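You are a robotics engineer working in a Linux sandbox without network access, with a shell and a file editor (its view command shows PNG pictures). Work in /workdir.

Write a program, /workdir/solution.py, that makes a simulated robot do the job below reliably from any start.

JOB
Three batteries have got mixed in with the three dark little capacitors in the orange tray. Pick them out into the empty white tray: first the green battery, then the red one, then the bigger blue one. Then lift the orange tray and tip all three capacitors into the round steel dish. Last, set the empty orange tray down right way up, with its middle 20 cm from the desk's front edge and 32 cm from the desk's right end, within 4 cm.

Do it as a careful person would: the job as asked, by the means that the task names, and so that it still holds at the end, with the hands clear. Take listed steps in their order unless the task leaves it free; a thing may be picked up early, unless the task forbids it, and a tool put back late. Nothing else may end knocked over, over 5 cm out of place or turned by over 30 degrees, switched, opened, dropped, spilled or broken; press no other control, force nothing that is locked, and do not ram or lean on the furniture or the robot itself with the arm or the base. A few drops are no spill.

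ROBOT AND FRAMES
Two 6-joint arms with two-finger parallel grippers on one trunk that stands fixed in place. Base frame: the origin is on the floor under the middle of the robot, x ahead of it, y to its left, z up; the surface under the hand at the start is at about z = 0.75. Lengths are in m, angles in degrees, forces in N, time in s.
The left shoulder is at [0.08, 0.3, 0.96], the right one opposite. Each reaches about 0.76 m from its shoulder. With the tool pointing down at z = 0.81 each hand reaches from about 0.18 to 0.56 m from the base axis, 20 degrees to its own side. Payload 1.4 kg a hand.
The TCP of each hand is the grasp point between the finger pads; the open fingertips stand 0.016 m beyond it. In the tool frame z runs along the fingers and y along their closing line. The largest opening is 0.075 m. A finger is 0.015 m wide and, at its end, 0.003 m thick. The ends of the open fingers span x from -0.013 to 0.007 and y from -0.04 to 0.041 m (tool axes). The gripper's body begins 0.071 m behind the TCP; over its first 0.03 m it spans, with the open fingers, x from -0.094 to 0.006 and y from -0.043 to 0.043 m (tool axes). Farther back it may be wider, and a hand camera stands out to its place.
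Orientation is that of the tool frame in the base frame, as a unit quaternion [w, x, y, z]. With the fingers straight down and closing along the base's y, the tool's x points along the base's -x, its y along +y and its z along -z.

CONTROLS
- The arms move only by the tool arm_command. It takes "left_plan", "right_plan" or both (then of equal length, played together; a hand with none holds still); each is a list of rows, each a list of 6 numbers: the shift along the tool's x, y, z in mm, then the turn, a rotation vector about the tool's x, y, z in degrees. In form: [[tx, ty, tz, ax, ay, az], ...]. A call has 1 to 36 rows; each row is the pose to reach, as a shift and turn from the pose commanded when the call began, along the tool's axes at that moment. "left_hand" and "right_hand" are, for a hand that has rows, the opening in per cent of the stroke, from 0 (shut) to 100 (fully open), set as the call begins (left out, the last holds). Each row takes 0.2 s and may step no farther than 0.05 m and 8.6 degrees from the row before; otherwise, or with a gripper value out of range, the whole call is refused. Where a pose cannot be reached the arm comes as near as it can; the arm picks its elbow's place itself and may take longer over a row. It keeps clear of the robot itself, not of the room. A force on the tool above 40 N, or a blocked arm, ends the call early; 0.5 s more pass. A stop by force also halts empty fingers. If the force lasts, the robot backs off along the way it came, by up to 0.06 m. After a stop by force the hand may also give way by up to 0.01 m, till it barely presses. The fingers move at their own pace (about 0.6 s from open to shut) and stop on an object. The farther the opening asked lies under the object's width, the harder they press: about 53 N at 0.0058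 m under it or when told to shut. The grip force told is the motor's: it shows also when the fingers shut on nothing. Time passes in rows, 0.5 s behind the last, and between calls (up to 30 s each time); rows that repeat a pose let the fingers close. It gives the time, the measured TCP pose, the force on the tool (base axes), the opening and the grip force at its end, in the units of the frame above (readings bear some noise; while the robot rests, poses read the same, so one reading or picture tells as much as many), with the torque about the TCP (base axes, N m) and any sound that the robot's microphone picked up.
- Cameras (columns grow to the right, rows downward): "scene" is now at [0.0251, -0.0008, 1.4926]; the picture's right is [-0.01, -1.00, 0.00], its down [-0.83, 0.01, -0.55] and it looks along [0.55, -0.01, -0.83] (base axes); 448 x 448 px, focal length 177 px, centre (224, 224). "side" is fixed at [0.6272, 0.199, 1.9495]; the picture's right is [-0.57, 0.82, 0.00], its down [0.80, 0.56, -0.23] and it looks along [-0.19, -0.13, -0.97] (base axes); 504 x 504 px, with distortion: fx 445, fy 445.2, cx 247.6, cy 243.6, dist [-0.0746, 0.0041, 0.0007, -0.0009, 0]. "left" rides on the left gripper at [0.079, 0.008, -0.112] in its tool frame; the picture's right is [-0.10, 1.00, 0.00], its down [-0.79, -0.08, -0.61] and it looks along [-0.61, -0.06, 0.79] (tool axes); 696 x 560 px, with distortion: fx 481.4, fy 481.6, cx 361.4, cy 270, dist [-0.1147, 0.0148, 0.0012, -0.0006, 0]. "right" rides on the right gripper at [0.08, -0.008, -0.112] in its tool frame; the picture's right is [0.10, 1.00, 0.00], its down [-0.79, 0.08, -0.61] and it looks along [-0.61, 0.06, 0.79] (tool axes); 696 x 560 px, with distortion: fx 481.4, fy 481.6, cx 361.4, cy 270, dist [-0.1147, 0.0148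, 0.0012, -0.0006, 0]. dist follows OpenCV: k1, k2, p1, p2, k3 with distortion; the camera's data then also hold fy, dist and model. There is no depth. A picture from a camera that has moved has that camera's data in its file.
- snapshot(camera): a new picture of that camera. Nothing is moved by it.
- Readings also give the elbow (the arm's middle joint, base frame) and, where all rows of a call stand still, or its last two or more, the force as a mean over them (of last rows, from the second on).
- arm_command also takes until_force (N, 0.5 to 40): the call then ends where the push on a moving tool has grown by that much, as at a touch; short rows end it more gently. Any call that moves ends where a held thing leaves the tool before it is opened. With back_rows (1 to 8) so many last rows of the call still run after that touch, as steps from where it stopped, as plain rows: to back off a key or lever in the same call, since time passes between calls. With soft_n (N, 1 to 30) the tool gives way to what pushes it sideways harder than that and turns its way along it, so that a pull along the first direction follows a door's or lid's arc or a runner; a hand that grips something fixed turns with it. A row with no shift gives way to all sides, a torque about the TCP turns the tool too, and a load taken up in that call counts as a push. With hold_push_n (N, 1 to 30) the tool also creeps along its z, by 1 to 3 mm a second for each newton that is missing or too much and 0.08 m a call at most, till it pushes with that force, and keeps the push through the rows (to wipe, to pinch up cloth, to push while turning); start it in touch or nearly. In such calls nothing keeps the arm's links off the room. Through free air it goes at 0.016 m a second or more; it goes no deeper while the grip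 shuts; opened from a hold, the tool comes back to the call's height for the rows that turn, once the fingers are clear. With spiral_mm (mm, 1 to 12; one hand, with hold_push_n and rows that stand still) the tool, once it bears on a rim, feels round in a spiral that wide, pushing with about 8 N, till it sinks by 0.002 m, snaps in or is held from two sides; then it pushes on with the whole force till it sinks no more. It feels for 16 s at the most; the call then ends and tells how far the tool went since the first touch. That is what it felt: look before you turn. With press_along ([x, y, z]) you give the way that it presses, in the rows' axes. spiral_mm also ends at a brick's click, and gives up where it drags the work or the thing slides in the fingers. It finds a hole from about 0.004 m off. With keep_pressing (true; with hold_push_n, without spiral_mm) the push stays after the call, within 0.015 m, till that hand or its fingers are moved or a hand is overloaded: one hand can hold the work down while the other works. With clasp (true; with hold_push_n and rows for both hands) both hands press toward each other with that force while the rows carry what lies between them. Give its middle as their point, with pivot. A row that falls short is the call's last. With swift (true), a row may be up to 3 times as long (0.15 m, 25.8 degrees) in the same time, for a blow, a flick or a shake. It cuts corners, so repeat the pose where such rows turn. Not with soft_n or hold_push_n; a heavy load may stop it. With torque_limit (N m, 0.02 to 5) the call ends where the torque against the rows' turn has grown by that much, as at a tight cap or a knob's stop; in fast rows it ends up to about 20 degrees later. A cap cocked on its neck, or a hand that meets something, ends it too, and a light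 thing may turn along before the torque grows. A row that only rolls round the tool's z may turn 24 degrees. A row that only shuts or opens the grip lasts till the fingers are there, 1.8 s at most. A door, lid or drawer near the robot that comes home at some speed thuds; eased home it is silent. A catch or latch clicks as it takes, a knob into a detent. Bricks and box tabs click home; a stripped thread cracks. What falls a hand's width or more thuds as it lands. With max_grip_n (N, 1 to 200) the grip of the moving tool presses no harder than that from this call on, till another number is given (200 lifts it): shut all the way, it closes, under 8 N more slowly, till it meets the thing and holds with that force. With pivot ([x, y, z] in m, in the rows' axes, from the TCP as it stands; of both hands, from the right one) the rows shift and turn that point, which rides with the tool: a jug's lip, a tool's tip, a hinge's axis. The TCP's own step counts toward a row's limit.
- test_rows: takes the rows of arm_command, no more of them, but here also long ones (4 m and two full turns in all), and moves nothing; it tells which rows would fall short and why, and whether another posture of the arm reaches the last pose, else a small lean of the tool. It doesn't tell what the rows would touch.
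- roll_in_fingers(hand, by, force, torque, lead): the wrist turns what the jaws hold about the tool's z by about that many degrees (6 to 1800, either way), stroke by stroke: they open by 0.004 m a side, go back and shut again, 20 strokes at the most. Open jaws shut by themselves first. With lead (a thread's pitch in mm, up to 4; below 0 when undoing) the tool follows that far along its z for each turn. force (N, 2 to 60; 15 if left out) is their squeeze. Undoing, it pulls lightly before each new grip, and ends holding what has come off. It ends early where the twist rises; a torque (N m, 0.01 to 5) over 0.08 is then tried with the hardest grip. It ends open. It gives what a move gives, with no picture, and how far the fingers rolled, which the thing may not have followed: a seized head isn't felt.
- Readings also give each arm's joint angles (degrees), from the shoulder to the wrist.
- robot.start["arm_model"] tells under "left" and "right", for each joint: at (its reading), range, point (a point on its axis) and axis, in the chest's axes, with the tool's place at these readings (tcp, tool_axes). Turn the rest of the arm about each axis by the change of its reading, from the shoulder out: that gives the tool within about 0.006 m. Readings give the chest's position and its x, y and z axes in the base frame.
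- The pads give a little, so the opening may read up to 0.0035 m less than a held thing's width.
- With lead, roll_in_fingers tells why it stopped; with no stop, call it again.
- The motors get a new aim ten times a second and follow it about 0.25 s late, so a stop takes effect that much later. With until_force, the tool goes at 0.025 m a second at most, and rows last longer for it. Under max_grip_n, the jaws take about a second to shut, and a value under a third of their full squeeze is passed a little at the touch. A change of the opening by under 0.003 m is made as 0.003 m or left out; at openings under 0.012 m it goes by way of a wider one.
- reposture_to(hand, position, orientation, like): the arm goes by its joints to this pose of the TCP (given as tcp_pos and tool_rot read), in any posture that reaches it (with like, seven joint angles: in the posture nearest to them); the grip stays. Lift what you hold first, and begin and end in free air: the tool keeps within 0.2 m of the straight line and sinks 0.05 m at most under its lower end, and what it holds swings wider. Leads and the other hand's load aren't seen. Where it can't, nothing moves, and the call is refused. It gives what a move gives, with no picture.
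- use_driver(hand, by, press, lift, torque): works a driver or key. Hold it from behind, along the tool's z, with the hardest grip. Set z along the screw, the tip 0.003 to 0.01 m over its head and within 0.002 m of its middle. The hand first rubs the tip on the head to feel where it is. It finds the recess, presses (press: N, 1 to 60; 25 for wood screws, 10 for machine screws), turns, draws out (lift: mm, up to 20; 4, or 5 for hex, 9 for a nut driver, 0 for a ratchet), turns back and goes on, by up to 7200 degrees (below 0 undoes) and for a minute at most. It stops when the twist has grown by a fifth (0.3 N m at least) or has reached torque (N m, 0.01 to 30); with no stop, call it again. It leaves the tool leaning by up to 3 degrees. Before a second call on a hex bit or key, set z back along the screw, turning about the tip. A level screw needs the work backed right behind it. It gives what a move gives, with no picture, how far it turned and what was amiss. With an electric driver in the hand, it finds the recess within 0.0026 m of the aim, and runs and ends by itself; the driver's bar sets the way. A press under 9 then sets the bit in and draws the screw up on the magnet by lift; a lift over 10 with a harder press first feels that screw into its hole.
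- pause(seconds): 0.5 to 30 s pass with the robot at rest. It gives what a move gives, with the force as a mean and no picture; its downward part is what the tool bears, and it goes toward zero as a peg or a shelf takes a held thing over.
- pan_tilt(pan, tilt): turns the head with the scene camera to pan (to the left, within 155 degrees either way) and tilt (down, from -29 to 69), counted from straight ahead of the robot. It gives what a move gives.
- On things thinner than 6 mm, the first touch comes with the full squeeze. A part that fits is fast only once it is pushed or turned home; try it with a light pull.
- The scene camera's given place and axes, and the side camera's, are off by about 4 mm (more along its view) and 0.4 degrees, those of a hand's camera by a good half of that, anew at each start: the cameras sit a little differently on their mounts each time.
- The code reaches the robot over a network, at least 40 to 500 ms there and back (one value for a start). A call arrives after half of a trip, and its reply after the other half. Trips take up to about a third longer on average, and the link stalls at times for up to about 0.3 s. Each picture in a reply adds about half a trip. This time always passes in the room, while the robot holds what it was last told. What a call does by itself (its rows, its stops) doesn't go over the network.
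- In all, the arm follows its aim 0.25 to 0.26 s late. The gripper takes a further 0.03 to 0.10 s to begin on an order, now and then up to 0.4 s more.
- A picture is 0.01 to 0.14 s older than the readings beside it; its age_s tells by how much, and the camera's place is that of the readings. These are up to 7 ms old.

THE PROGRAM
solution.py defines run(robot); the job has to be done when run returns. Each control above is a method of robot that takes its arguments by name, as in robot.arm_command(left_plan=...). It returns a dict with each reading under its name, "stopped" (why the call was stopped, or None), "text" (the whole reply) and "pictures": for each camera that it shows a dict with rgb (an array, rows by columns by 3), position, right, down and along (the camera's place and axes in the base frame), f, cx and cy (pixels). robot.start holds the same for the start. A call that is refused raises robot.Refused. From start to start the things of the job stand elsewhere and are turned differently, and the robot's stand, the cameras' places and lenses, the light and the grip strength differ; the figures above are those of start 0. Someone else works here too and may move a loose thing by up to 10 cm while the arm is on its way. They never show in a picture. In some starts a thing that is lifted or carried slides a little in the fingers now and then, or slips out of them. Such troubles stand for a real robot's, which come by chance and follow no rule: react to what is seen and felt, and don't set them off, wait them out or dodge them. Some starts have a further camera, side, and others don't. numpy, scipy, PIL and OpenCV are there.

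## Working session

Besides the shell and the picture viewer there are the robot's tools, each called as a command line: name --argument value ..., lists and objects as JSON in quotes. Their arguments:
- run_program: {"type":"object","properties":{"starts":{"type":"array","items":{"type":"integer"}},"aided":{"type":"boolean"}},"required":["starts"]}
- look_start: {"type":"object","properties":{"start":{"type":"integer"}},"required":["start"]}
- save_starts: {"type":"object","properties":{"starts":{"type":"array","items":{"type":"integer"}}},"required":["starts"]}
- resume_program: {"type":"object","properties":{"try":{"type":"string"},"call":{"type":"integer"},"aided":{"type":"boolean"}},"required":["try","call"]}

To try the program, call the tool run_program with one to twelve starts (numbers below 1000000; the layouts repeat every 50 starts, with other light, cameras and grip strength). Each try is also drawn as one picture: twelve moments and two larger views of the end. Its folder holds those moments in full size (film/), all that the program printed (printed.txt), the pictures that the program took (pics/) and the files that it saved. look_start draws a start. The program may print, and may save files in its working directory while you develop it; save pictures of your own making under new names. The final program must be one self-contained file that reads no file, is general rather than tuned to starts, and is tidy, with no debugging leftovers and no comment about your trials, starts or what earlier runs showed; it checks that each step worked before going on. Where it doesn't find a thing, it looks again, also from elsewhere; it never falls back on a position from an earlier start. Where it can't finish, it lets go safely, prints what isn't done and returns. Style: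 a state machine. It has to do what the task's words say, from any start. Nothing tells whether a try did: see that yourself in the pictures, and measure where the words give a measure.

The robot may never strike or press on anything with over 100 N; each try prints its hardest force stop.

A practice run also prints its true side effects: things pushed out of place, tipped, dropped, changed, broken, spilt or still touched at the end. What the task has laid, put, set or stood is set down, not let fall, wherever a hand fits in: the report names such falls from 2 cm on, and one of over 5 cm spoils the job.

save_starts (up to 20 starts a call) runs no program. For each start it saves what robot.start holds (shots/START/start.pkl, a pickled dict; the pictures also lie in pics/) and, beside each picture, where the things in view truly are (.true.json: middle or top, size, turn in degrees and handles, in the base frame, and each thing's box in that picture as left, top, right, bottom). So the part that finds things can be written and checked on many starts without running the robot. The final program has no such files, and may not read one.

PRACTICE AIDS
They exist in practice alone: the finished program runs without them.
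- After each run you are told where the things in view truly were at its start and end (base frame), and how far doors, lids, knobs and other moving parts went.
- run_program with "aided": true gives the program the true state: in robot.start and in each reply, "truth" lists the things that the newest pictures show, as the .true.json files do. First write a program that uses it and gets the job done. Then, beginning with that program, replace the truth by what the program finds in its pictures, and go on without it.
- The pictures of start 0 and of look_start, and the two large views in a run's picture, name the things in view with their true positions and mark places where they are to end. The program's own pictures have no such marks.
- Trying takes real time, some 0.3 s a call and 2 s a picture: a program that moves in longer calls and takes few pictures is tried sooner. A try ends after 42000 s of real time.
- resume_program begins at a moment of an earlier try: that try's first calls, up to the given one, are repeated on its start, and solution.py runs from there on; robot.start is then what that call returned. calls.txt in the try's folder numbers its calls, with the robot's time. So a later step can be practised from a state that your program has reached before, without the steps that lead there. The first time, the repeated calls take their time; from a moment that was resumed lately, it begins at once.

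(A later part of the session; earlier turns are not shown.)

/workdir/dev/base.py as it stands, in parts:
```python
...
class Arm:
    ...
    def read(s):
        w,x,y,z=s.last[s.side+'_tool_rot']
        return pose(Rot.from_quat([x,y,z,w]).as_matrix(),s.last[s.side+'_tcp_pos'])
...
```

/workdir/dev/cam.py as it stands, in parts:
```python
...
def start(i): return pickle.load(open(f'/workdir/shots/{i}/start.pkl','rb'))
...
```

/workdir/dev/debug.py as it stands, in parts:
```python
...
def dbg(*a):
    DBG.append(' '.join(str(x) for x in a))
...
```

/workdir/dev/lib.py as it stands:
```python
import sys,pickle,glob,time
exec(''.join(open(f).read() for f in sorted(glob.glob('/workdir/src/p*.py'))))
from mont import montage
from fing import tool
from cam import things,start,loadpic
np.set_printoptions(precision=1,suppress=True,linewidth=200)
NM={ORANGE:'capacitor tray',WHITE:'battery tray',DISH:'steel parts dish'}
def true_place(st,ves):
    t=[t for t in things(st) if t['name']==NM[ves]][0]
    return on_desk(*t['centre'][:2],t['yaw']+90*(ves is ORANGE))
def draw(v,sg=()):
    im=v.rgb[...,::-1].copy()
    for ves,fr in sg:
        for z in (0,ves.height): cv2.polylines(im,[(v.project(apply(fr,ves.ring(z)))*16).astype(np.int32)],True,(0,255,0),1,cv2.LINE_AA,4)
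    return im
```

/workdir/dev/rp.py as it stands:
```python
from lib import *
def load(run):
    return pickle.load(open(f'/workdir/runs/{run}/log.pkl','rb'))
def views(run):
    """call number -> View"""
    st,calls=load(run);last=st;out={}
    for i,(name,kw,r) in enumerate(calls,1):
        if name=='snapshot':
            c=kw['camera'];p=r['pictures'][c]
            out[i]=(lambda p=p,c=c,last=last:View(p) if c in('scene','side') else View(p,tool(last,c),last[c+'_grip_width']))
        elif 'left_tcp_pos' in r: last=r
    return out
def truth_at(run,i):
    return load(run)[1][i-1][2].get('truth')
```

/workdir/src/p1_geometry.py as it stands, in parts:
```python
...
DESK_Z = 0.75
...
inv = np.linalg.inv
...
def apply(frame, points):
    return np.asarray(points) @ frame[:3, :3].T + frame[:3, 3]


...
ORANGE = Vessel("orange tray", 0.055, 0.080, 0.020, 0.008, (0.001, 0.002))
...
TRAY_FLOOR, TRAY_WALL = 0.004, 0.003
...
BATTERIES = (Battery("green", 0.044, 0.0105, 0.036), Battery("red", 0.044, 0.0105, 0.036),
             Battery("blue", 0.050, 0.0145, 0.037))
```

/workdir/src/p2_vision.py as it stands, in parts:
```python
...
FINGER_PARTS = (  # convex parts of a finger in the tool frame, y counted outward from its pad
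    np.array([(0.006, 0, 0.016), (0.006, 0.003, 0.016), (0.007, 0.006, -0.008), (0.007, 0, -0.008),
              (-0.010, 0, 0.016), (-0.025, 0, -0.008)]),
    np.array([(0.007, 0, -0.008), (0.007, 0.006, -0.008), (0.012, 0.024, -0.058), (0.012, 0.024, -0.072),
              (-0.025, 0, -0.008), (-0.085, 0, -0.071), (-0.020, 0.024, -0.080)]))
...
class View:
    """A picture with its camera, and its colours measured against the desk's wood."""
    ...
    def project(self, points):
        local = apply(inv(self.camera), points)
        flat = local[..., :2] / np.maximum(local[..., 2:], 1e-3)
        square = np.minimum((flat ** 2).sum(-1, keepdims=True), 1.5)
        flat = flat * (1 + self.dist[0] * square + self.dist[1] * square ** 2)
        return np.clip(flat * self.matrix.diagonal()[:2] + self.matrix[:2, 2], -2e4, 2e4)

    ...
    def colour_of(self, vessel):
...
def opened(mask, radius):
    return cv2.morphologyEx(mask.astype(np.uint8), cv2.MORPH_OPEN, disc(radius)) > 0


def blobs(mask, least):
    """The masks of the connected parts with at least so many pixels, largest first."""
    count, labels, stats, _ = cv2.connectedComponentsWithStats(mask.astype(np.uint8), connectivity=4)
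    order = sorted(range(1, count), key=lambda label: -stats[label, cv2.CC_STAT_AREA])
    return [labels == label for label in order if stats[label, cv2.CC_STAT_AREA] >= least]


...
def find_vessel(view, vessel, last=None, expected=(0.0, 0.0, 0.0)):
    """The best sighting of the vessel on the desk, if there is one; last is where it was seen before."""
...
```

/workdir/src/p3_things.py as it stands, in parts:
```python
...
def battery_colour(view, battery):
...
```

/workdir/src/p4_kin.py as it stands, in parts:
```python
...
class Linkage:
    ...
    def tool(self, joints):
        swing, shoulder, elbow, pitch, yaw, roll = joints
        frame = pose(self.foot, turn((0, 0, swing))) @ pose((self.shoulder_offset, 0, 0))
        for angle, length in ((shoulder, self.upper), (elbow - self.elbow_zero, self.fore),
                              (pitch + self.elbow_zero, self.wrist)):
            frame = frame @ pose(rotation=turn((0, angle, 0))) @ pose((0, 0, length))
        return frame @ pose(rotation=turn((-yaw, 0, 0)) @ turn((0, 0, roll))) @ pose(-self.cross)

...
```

View /tmp/a.png

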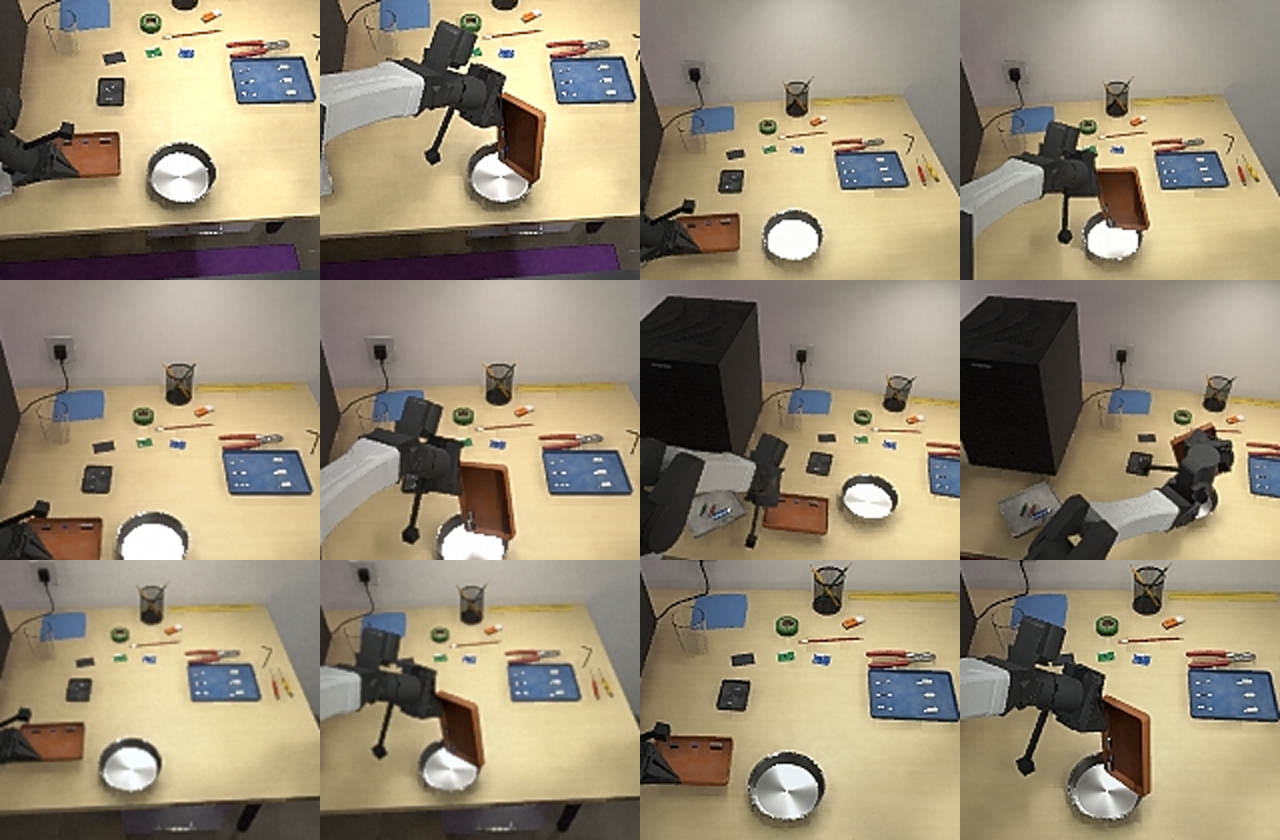

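```bash
cd /workdir/dev && cat > /tmp/m2.py <<'E'
import sys,re; sys.path.insert(0,'/workdir/dev')
from rp import *
ims=[]
for run in ('009_start1','009_start3','010_start2','010_start8','010_start12'):
    txt=open(f'/workdir/runs/{run}/dbg.txt').read().split('CHECK TRAY')[1]
    ks=[int(k) for k in re.findall(r'#(\d+) snap left',txt)][:2]
    vs=views(run)
    ims.append([cv2.resize(vs[k]().rgb[:400,:,::-1],None,fx=.62,fy=.62,interpolation=cv2.INTER_AREA) for k in ks])
a=[i[1] for i in ims]+[ims[0][0],ims[2][0],ims[3][0],ims[4][0]]
cv2.imwrite('/tmp/a.png',np.vstack([np.hstack(a[i:i+3]) for i in (0,3,6)]))
E
python3 /tmp/m2.py
```

```text
(no output)
```

View /tmp/a.png

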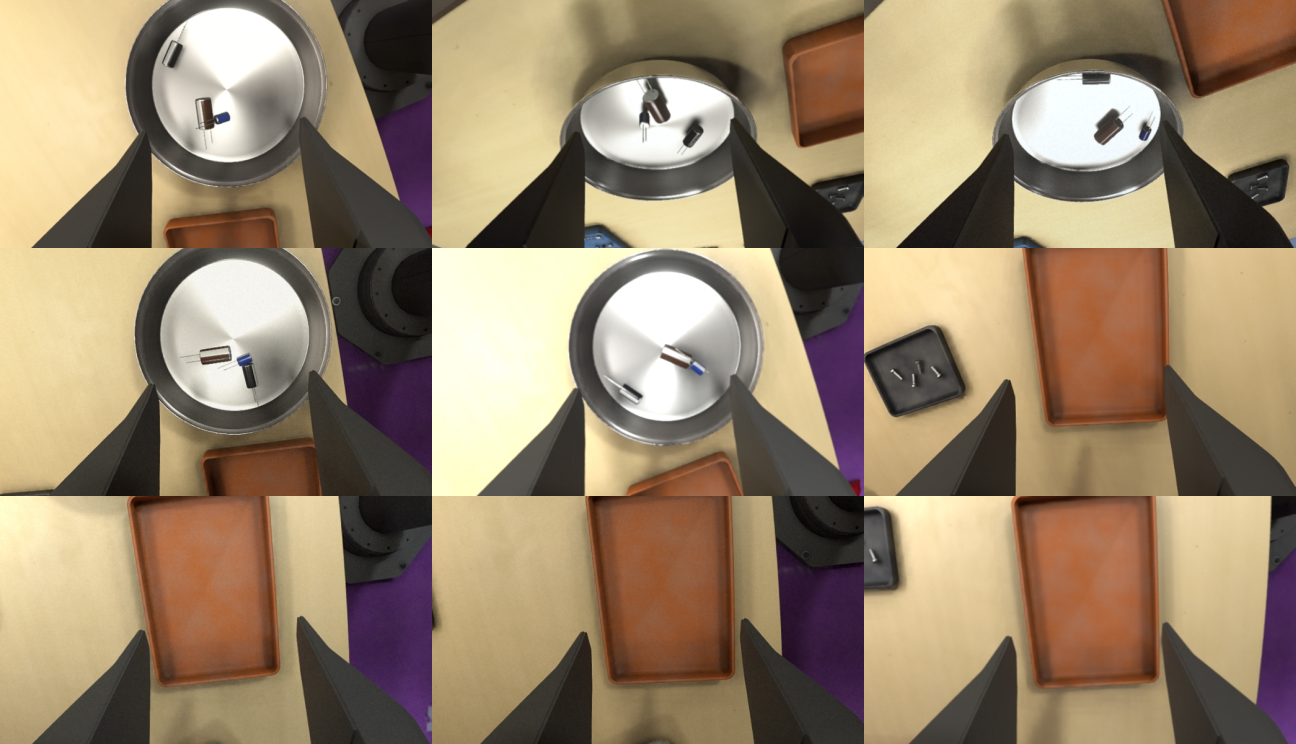

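```bash
cd /workdir/dev && cat > /tmp/m3.py <<'E'
import sys,re; sys.path.insert(0,'/workdir/dev')
from rp import *
ims=[]
for run,k in (('010_start2',7),('010_start4',7),('010_start5',45),('010_start6',43),('010_start7',25),('010_start8',7),('010_start9',25),('010_start11',41),('010_start12',7),('009_start1',7),('009_start3',7),('010_start10',23)):
    v=views(run)[k]()
    o=v.colour_of(ORANGE); b=blobs(opened(o,1),2500)[0]
    ys,xs=np.nonzero(b); sl=(slice(ys.min(),ys.max()),slice(xs.min(),xs.max()))
    red=np.median(v.red[b]); li=np.median(v.light[b]); print(run,round(red,2),round(li,2),round(np.median(v.blue[b]),2), np.percentile(v.red[b],(1,10,90)).round(2).tolist())
    a=v.rgb[sl][...,::-1]
    m=np.zeros_like(a); m[...,0]=255*(v.red[sl]<0.3); m[...,1]=255*(v.light[sl]<0.3*li); m[...,2]=255*(battery_colour(v,BATTERIES[1])|battery_colour(v,BATTERIES[2])|battery_colour(v,BATTERIES[0]))[sl]
    ims.append(np.hstack([cv2.resize(x,(260,180),interpolation=cv2.INTER_AREA) for x in (a,m)]))
cv2.imwrite('/tmp/a.png',np.vstack([np.hstack(ims[i:i+3]) for i in (0,3,6,9)]))
E
python3 /tmp/m3.py
```

```text
010_start2 0.34 0.41 -0.07 [0.24, 0.29, 0.46]
010_start4 0.36 0.4 -0.1 [0.24, 0.29, 0.48]
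010_start5 0.4 0.41 -0.18 [0.26, 0.32, 0.48]
010_start6 0.36 0.47 -0.14 [0.23, 0.29, 0.47]
010_start7 0.39 0.47 -0.17 [0.25, 0.3, 0.52]
010_start8 0.35 0.4 -0.1 [0.24, 0.29, 0.48]
010_start9 0.41 0.4 -0.2 [0.26, 0.33, 0.51]
010_start11 0.42 0.35 -0.22 [0.27, 0.34, 0.52]
010_start12 0.34 0.48 -0.08 [0.24, 0.28, 0.45]
009_start1 0.35 0.45 -0.09 [0.24, 0.28, 0.48]
009_start3 0.35 0.41 -0.1 [0.24, 0.29, 0.47]
010_start10 0.36 0.49 -0.1 [0.24, 0.29, 0.46]
```

View /tmp/a.png

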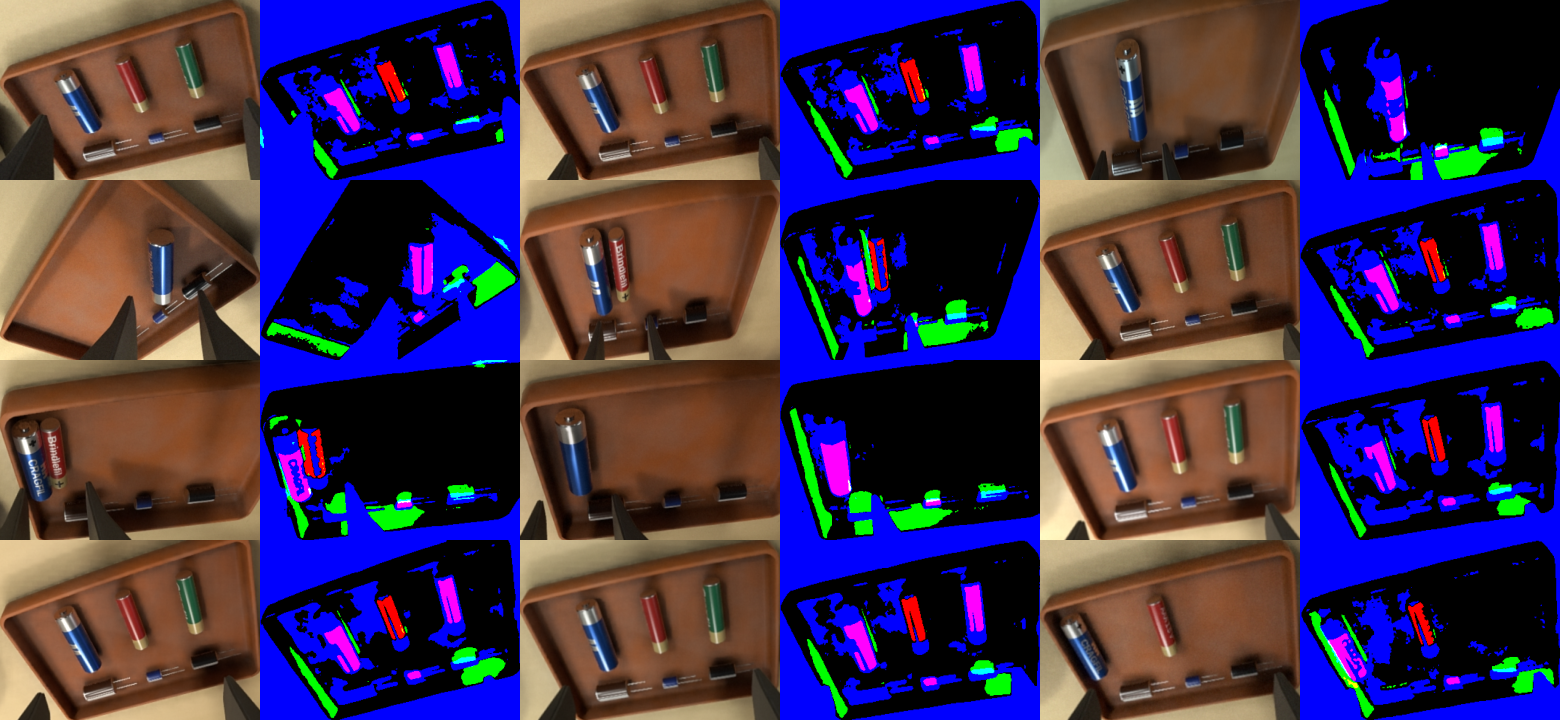

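```bash
cd /workdir/dev && cat > /tmp/m3.py <<'E'
import sys,re; sys.path.insert(0,'/workdir/dev')
from rp import *
ims=[]
for run,k in (('010_start2',7),('010_start4',7),('010_start5',45),('010_start6',43),('010_start7',25),('010_start8',7),('010_start9',25),('010_start11',41),('010_start12',7),('009_start1',7),('009_start3',7),('010_start10',23)):
    v=views(run)[k]()
    o=v.colour_of(ORANGE); b=blobs(opened(o,1),2500)[0]
    ys,xs=np.nonzero(b); sl=(slice(ys.min(),ys.max()),slice(xs.min(),xs.max()))
    li=np.median(v.light[b]); s=v.red-v.blue
    a=v.rgb[sl][...,::-1]
    m=np.zeros_like(a); m[...,0]=255*(s[sl]<0.1); m[...,1]=255*((v.light[sl]<0.65*li)&(s[sl]<0.35)); m[...,2]=255*((v.light[sl]<0.65*li)&(s[sl]<0.45))
    ims.append(np.hstack([cv2.resize(x,(260,180),interpolation=cv2.INTER_AREA) for x in (a,m)]))
cv2.imwrite('/tmp/a.png',np.vstack([np.hstack(ims[i:i+3]) for i in (0,3,6,9)]))
E
python3 /tmp/m3.py
```

```text
(no output)
```

View /tmp/a.png

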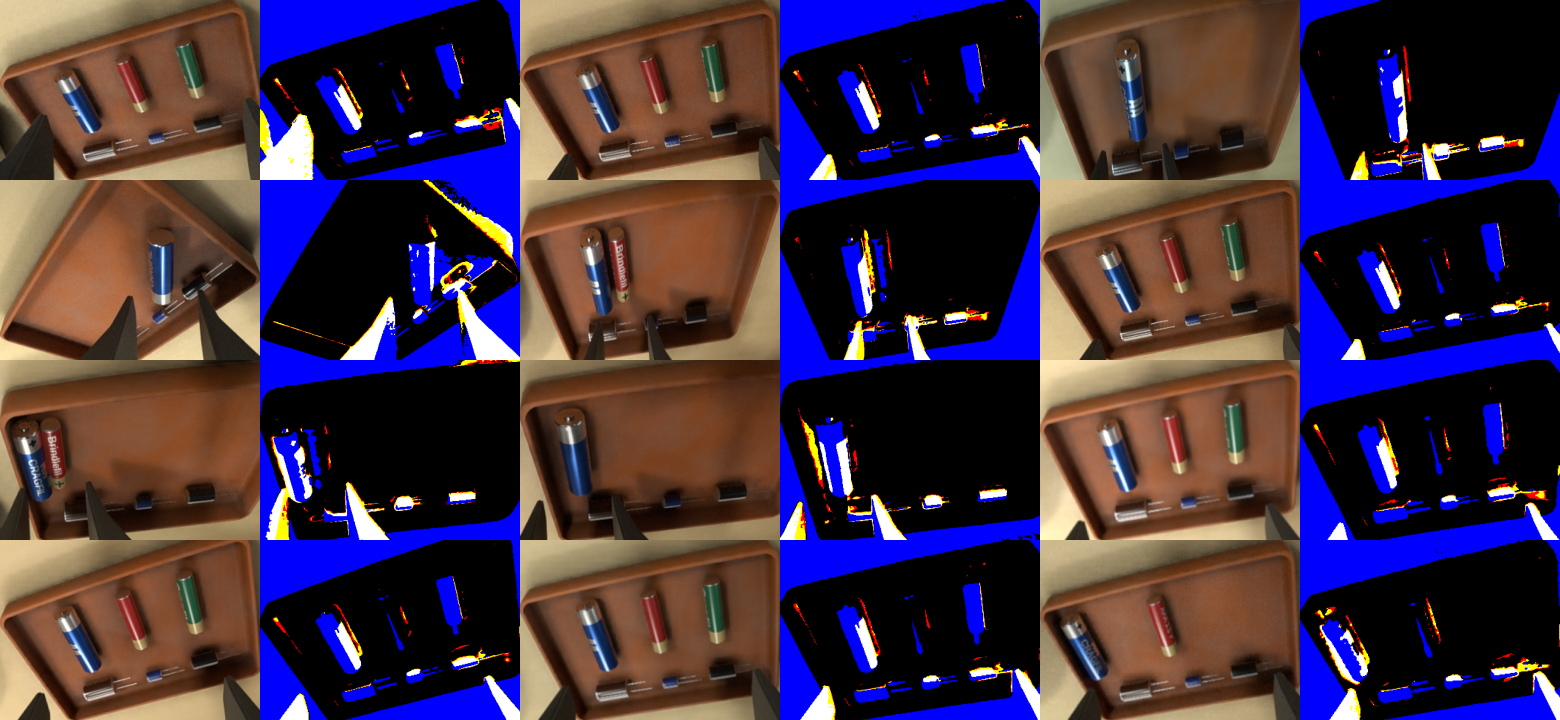

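```bash
cd /workdir/dev && cat > /tmp/m3.py <<'E'
import sys,re; sys.path.insert(0,'/workdir/dev')
from rp import *
ims=[]
for run,k in (('010_start2',16),('010_start2',32),('010_start2',48),('010_start6',50),('010_start8',48),('010_start10',48)):
    v=views(run)[k]()
    ims.append(v.rgb[:340,110:610,::-1])
cv2.imwrite('/tmp/a.png',np.vstack([np.hstack(ims[i:i+3]) for i in (0,3)]))
E
python3 /tmp/m3.py
```

```text
(no output)
```

View /tmp/a.png

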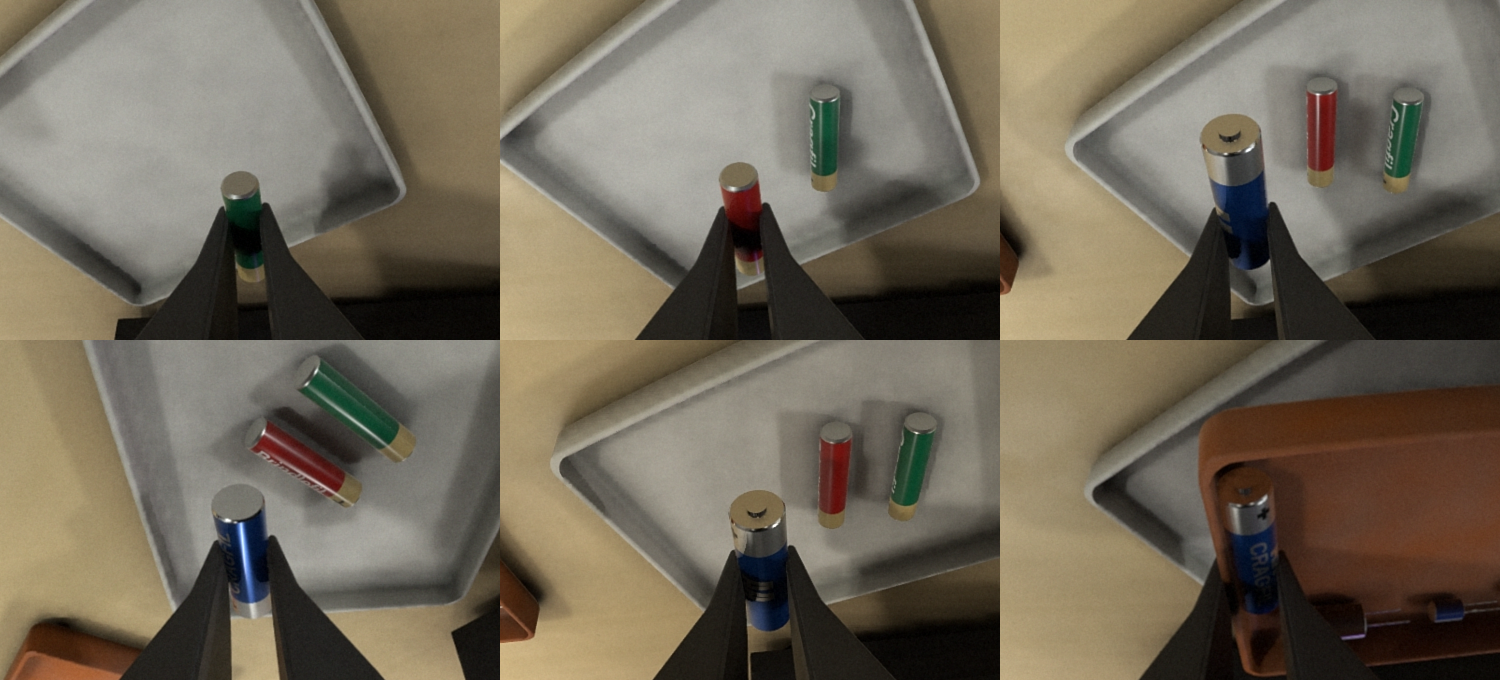

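```bash
cd /workdir/dev && cat > t_tips.py <<'E'
from rp import *
import builtins; builtins.dbg=lambda *a:None
# outline of a fingertip as the camera sees it: from the outer edge over the end to the inner edge
TIP=np.array([(0.007,0.006,-0.008),(0.006,0.003,0.016),(0.006,0,0.016),(-0.010,0,0.016),(-0.025,0,-0.008)])
def tip_shift(v,opening,side,show=False):
    pts=v.project(apply(v.tool,(FINGER_PARTS[0]+(0,opening/2,0))*(1,side,1)))
    apex=pts[:2].mean(0)
    x0,y0=(apex-(60,45)).astype(int)
    m=np.zeros((120*4,120*4),np.uint8)
    cv2.fillConvexPoly(m,cv2.convexHull((((pts-(x0,y0))+.5)*4-.5).round().astype(np.int32)),255)
    m=cv2.resize(m,(120,120),interpolation=cv2.INTER_AREA).astype(np.float32)/255
    k=(cv2.GaussianBlur(m,(0,0),2.0)-m)[25:95,25:95]
    g=np.log(cv2.GaussianBlur(v.rgb.max(2).astype(np.float32),(0,0),.8)+10)[y0:y0+120,x0:x0+120]
    r=cv2.matchTemplate(g,k,cv2.TM_CCOEFF)/abs(k).sum()
    j=np.unravel_index(r.argmax(),r.shape)
    sh=np.array(j[::-1])-25
    if show:
        im=cv2.resize(v.rgb[y0:y0+120,x0:x0+120,::-1],None,fx=2,fy=2)
        cv2.polylines(im,[cv2.convexHull(((pts+sh-(x0,y0)+.25)*2).round().astype(np.int32))],True,(0,255,0),1)
        return im
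    return sh,r.max()
if __name__=='__main__':
    ims=[]
    for side in ('left','right'):
        out=[]
        for i in range(60):
            s=start(i);v=View(s['pictures'][side],tool(s,side),s[side+'_grip_width'])
            a,b=[tip_shift(v,s[side+'_grip_width'],q) for q in (-1,1)]
            out.append([*a[0],*b[0],a[1]*100,b[1]*100])
            if i<6: ims+=[tip_shift(v,s[side+'_grip_width'],q,True) for q in (-1,1)]
        out=np.array(out);print(side,np.median(out,0),out.std(0),np.std(out[:,0]-out[:,2]),np.std(out[:,1]-out[:,3]),np.sort(out[:,4:].min(1))[:6])
    cv2.imwrite('/tmp/a.png',np.vstack([np.hstack(ims[i:i+6]) for i in (0,6,12)]))
    for run in ('010_start2','010_start6','010_start8'):
        vs=views(run);st,calls=load(run)
        for k in (5,7,23,39,55,57):
            if k in vs:
                v=vs[k]();print(run,k,[ (x[0].tolist(),round(float(x[1]),2)) for x in (tip_shift(v,.0749,q) for q in (-1,1))])
E
python3 t_tips.py
```

```text
left [-3.   5.  -1.   4.  31.3 35.9] [5.9 6.8 6.1 6.9 8.7 3.5] 4.7392861628449205 1.021436896402971 [22.8 23.1 23.2 23.5 23.5 24.9]
right [-1.   2.   0.   3.  40.9 48.4] [5.8 5.6 6.1 5.5 3.3 4.1] 4.407569246950826 1.2242911781471304 [31.4 32.4 34.3 34.6 35.  35.7]
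010_start2 5 [([-11, 3], 0.35), ([-5, 2], 0.27)]
010_start2 7 [([-10, 2], 0.18), ([15, 24], 0.17)]
010_start2 23 [([-13, 9], 0.15), ([11, 25], 0.1)]
010_start2 39 [([-10, 8], 0.22), ([-13, -2], 0.1)]
010_start2 55 [([-11, 0], 0.41), ([-5, -1], 0.26)]
010_start2 57 [([-10, 2], 0.31), ([-5, 2], 0.32)]
010_start6 5 [([-3, -8], 0.34), ([-2, -9], 0.25)]
010_start6 7 [([-6, -4], 0.22), ([-1, -7], 0.23)]
010_start6 23 [([-8, -3], 0.19), ([-2, -6], 0.23)]
010_start6 39 [([-4, -7], 0.19), ([-1, -8], 0.22)]
010_start6 57 [([-3, -7], 0.32), ([-2, -9], 0.25)]
010_start8 5 [([8, 9], 0.3), ([20, 3], 0.26)]
010_start8 7 [([8, 8], 0.34), ([19, 2], 0.24)]
010_start8 23 [([10, 6], 0.35), ([21, 4], 0.2)]
010_start8 39 [([10, 5], 0.38), ([25, 11], 0.19)]
010_start8 55 [([11, 4], 0.38), ([20, 4], 0.23)]
010_start8 57 [([7, 8], 0.39), ([20, 3], 0.33)]
```

View /tmp/a.png

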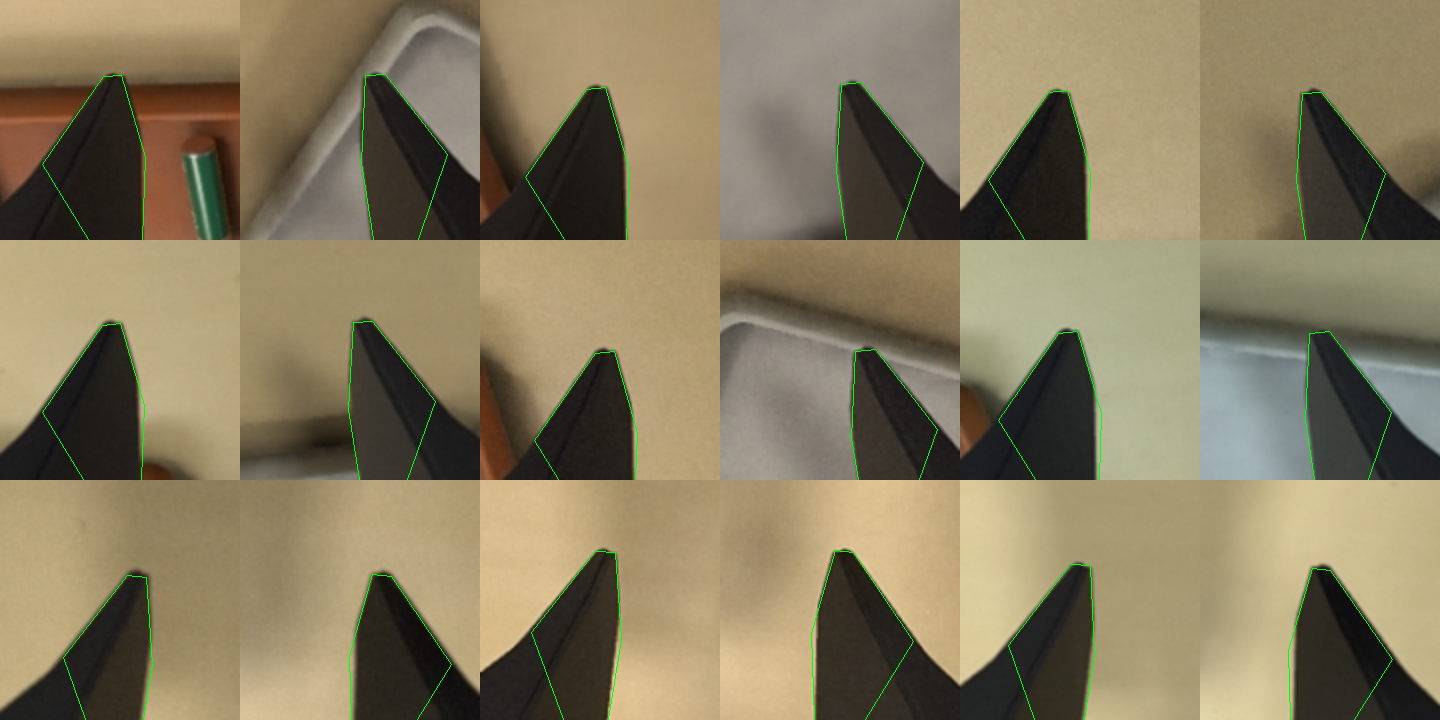

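```bash
cd /workdir/dev && cat > t_cal.py <<'E'
from t_tips import *
import re,os
def mount(v,opening):
    tips=apply(v.tool,[(0.006,q*(opening/2+.0015),0.016) for q in (-1,1)])
    sh=[tip_shift(v,opening,q) for q in (-1,1)]
    seen=v.project(tips)+[s[0] for s in sh]
    t=least_squares(lambda t:(v.project(tips-t)-seen).ravel(),np.zeros(3),x_scale=1e-3).x
    return t@v.tool[:3,:3],min(s[1] for s in sh)
A=[];B=[]
for run in sorted(os.listdir('../runs')):
    if run[:3] not in('009','010'): continue
    st,calls=load(run);vs=views(run)
    v=View(st['pictures']['left'],tool(st,'left'),.075);t,q=mount(v,st['left_grip_width'])
    L=open(f'../runs/{run}/dbg.txt').read().split('\n')
    res=[]
    for k in vs:
        if calls[k-1][1]['camera']!='left' or k+3>len(calls) or k>47: continue
        if not all(c[0]=='arm_command' for c in calls[k:k+4]): continue
        if calls[k-2][2]['left_grip_width']<.025 or calls[k-2][2]['left_grip_width']>.04: continue
        r=[]
        for use in (0,1):
            v=vs[k]();v.camera[:3,3]+=use*v.tool[:3,:3]@t
            sg=find_vessel(v,ORANGE,None,(0,1,0))
            T=inv(sg.drift)@tool(calls[k+1][2],'left')
            r.append((apply(T,[(0.006,0,0.016),(-0.01,0,0.016)])[:,2].min()-DESK_Z-TRAY_FLOOR)*1e3)
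        res.append(r)
    print(run,t*1e3,round(q,2),np.array(res).T.tolist() and np.array(res)[:,0],np.array(res)[:,1]);A.append(res[0])
print(np.mean(A,0),np.std(A,0))
E
python3 t_cal.py
```

```text
009_start1 [-2.8 -0.4  3. ] 0.36 [ 0.7 -0.2  1.3] [2.3 1.5 2.9]
009_start2 [-2.3  2.4  3.6] 0.39 [0.3 1.1 2.4] [3.  3.9 4.8]
009_start3 [-2.7  0.5  1.8] 0.38 [0.2 1.  0.1] [1.  1.8 0.8]
009_start6 [-2.1  0.7 -1.4] 0.36 [3.6 3.5 4.1] [1.6 1.4 2. ]
010_start10 [2.9 0.3 0.8] 0.23 [0.4 0.4 0.4] [2.1 2.2 1.5]
010_start11 [ 3.7 -0.6  2.6] 0.23 [-1.4 -2.2 -2.1] [2.1 1.5 0.4]
010_start12 [2.1 1.6 3.9] 0.28 [-2.1 -2.8 -1.5] [2.3 1.7 2.4]
010_start2 [-2.3  2.4  3.6] 0.39 [-0.9 -1.4  2.1] [1.8 1.4 4.7]
010_start4 [-0.6 -2.   7.1] 0.38 [-4.1 -4.1 12.8] [ 2.   2.  17.2]
010_start5 [-1.9  1.   3.1] 0.31 [-1. -1.] [1.1 1.2]
010_start6 [-2.1  0.7 -1.4] 0.36 [3.7 3.2 4.3] [1.7 1.1 2.3]
010_start7 [2.2 1.2 1.8] 0.3 [-1.1 -1.1] [1.2 1.4]
010_start8 [-1.7 -4.3  4.7] 0.32 [-2.5 -2.5 -2.2] [1.3 1.2 1.5]
010_start9 [1.6 0.5 1.4] 0.31 [-0.7  0. ] [1.1 1.3]
[-0.4  1.7] [2.  0.6]
```

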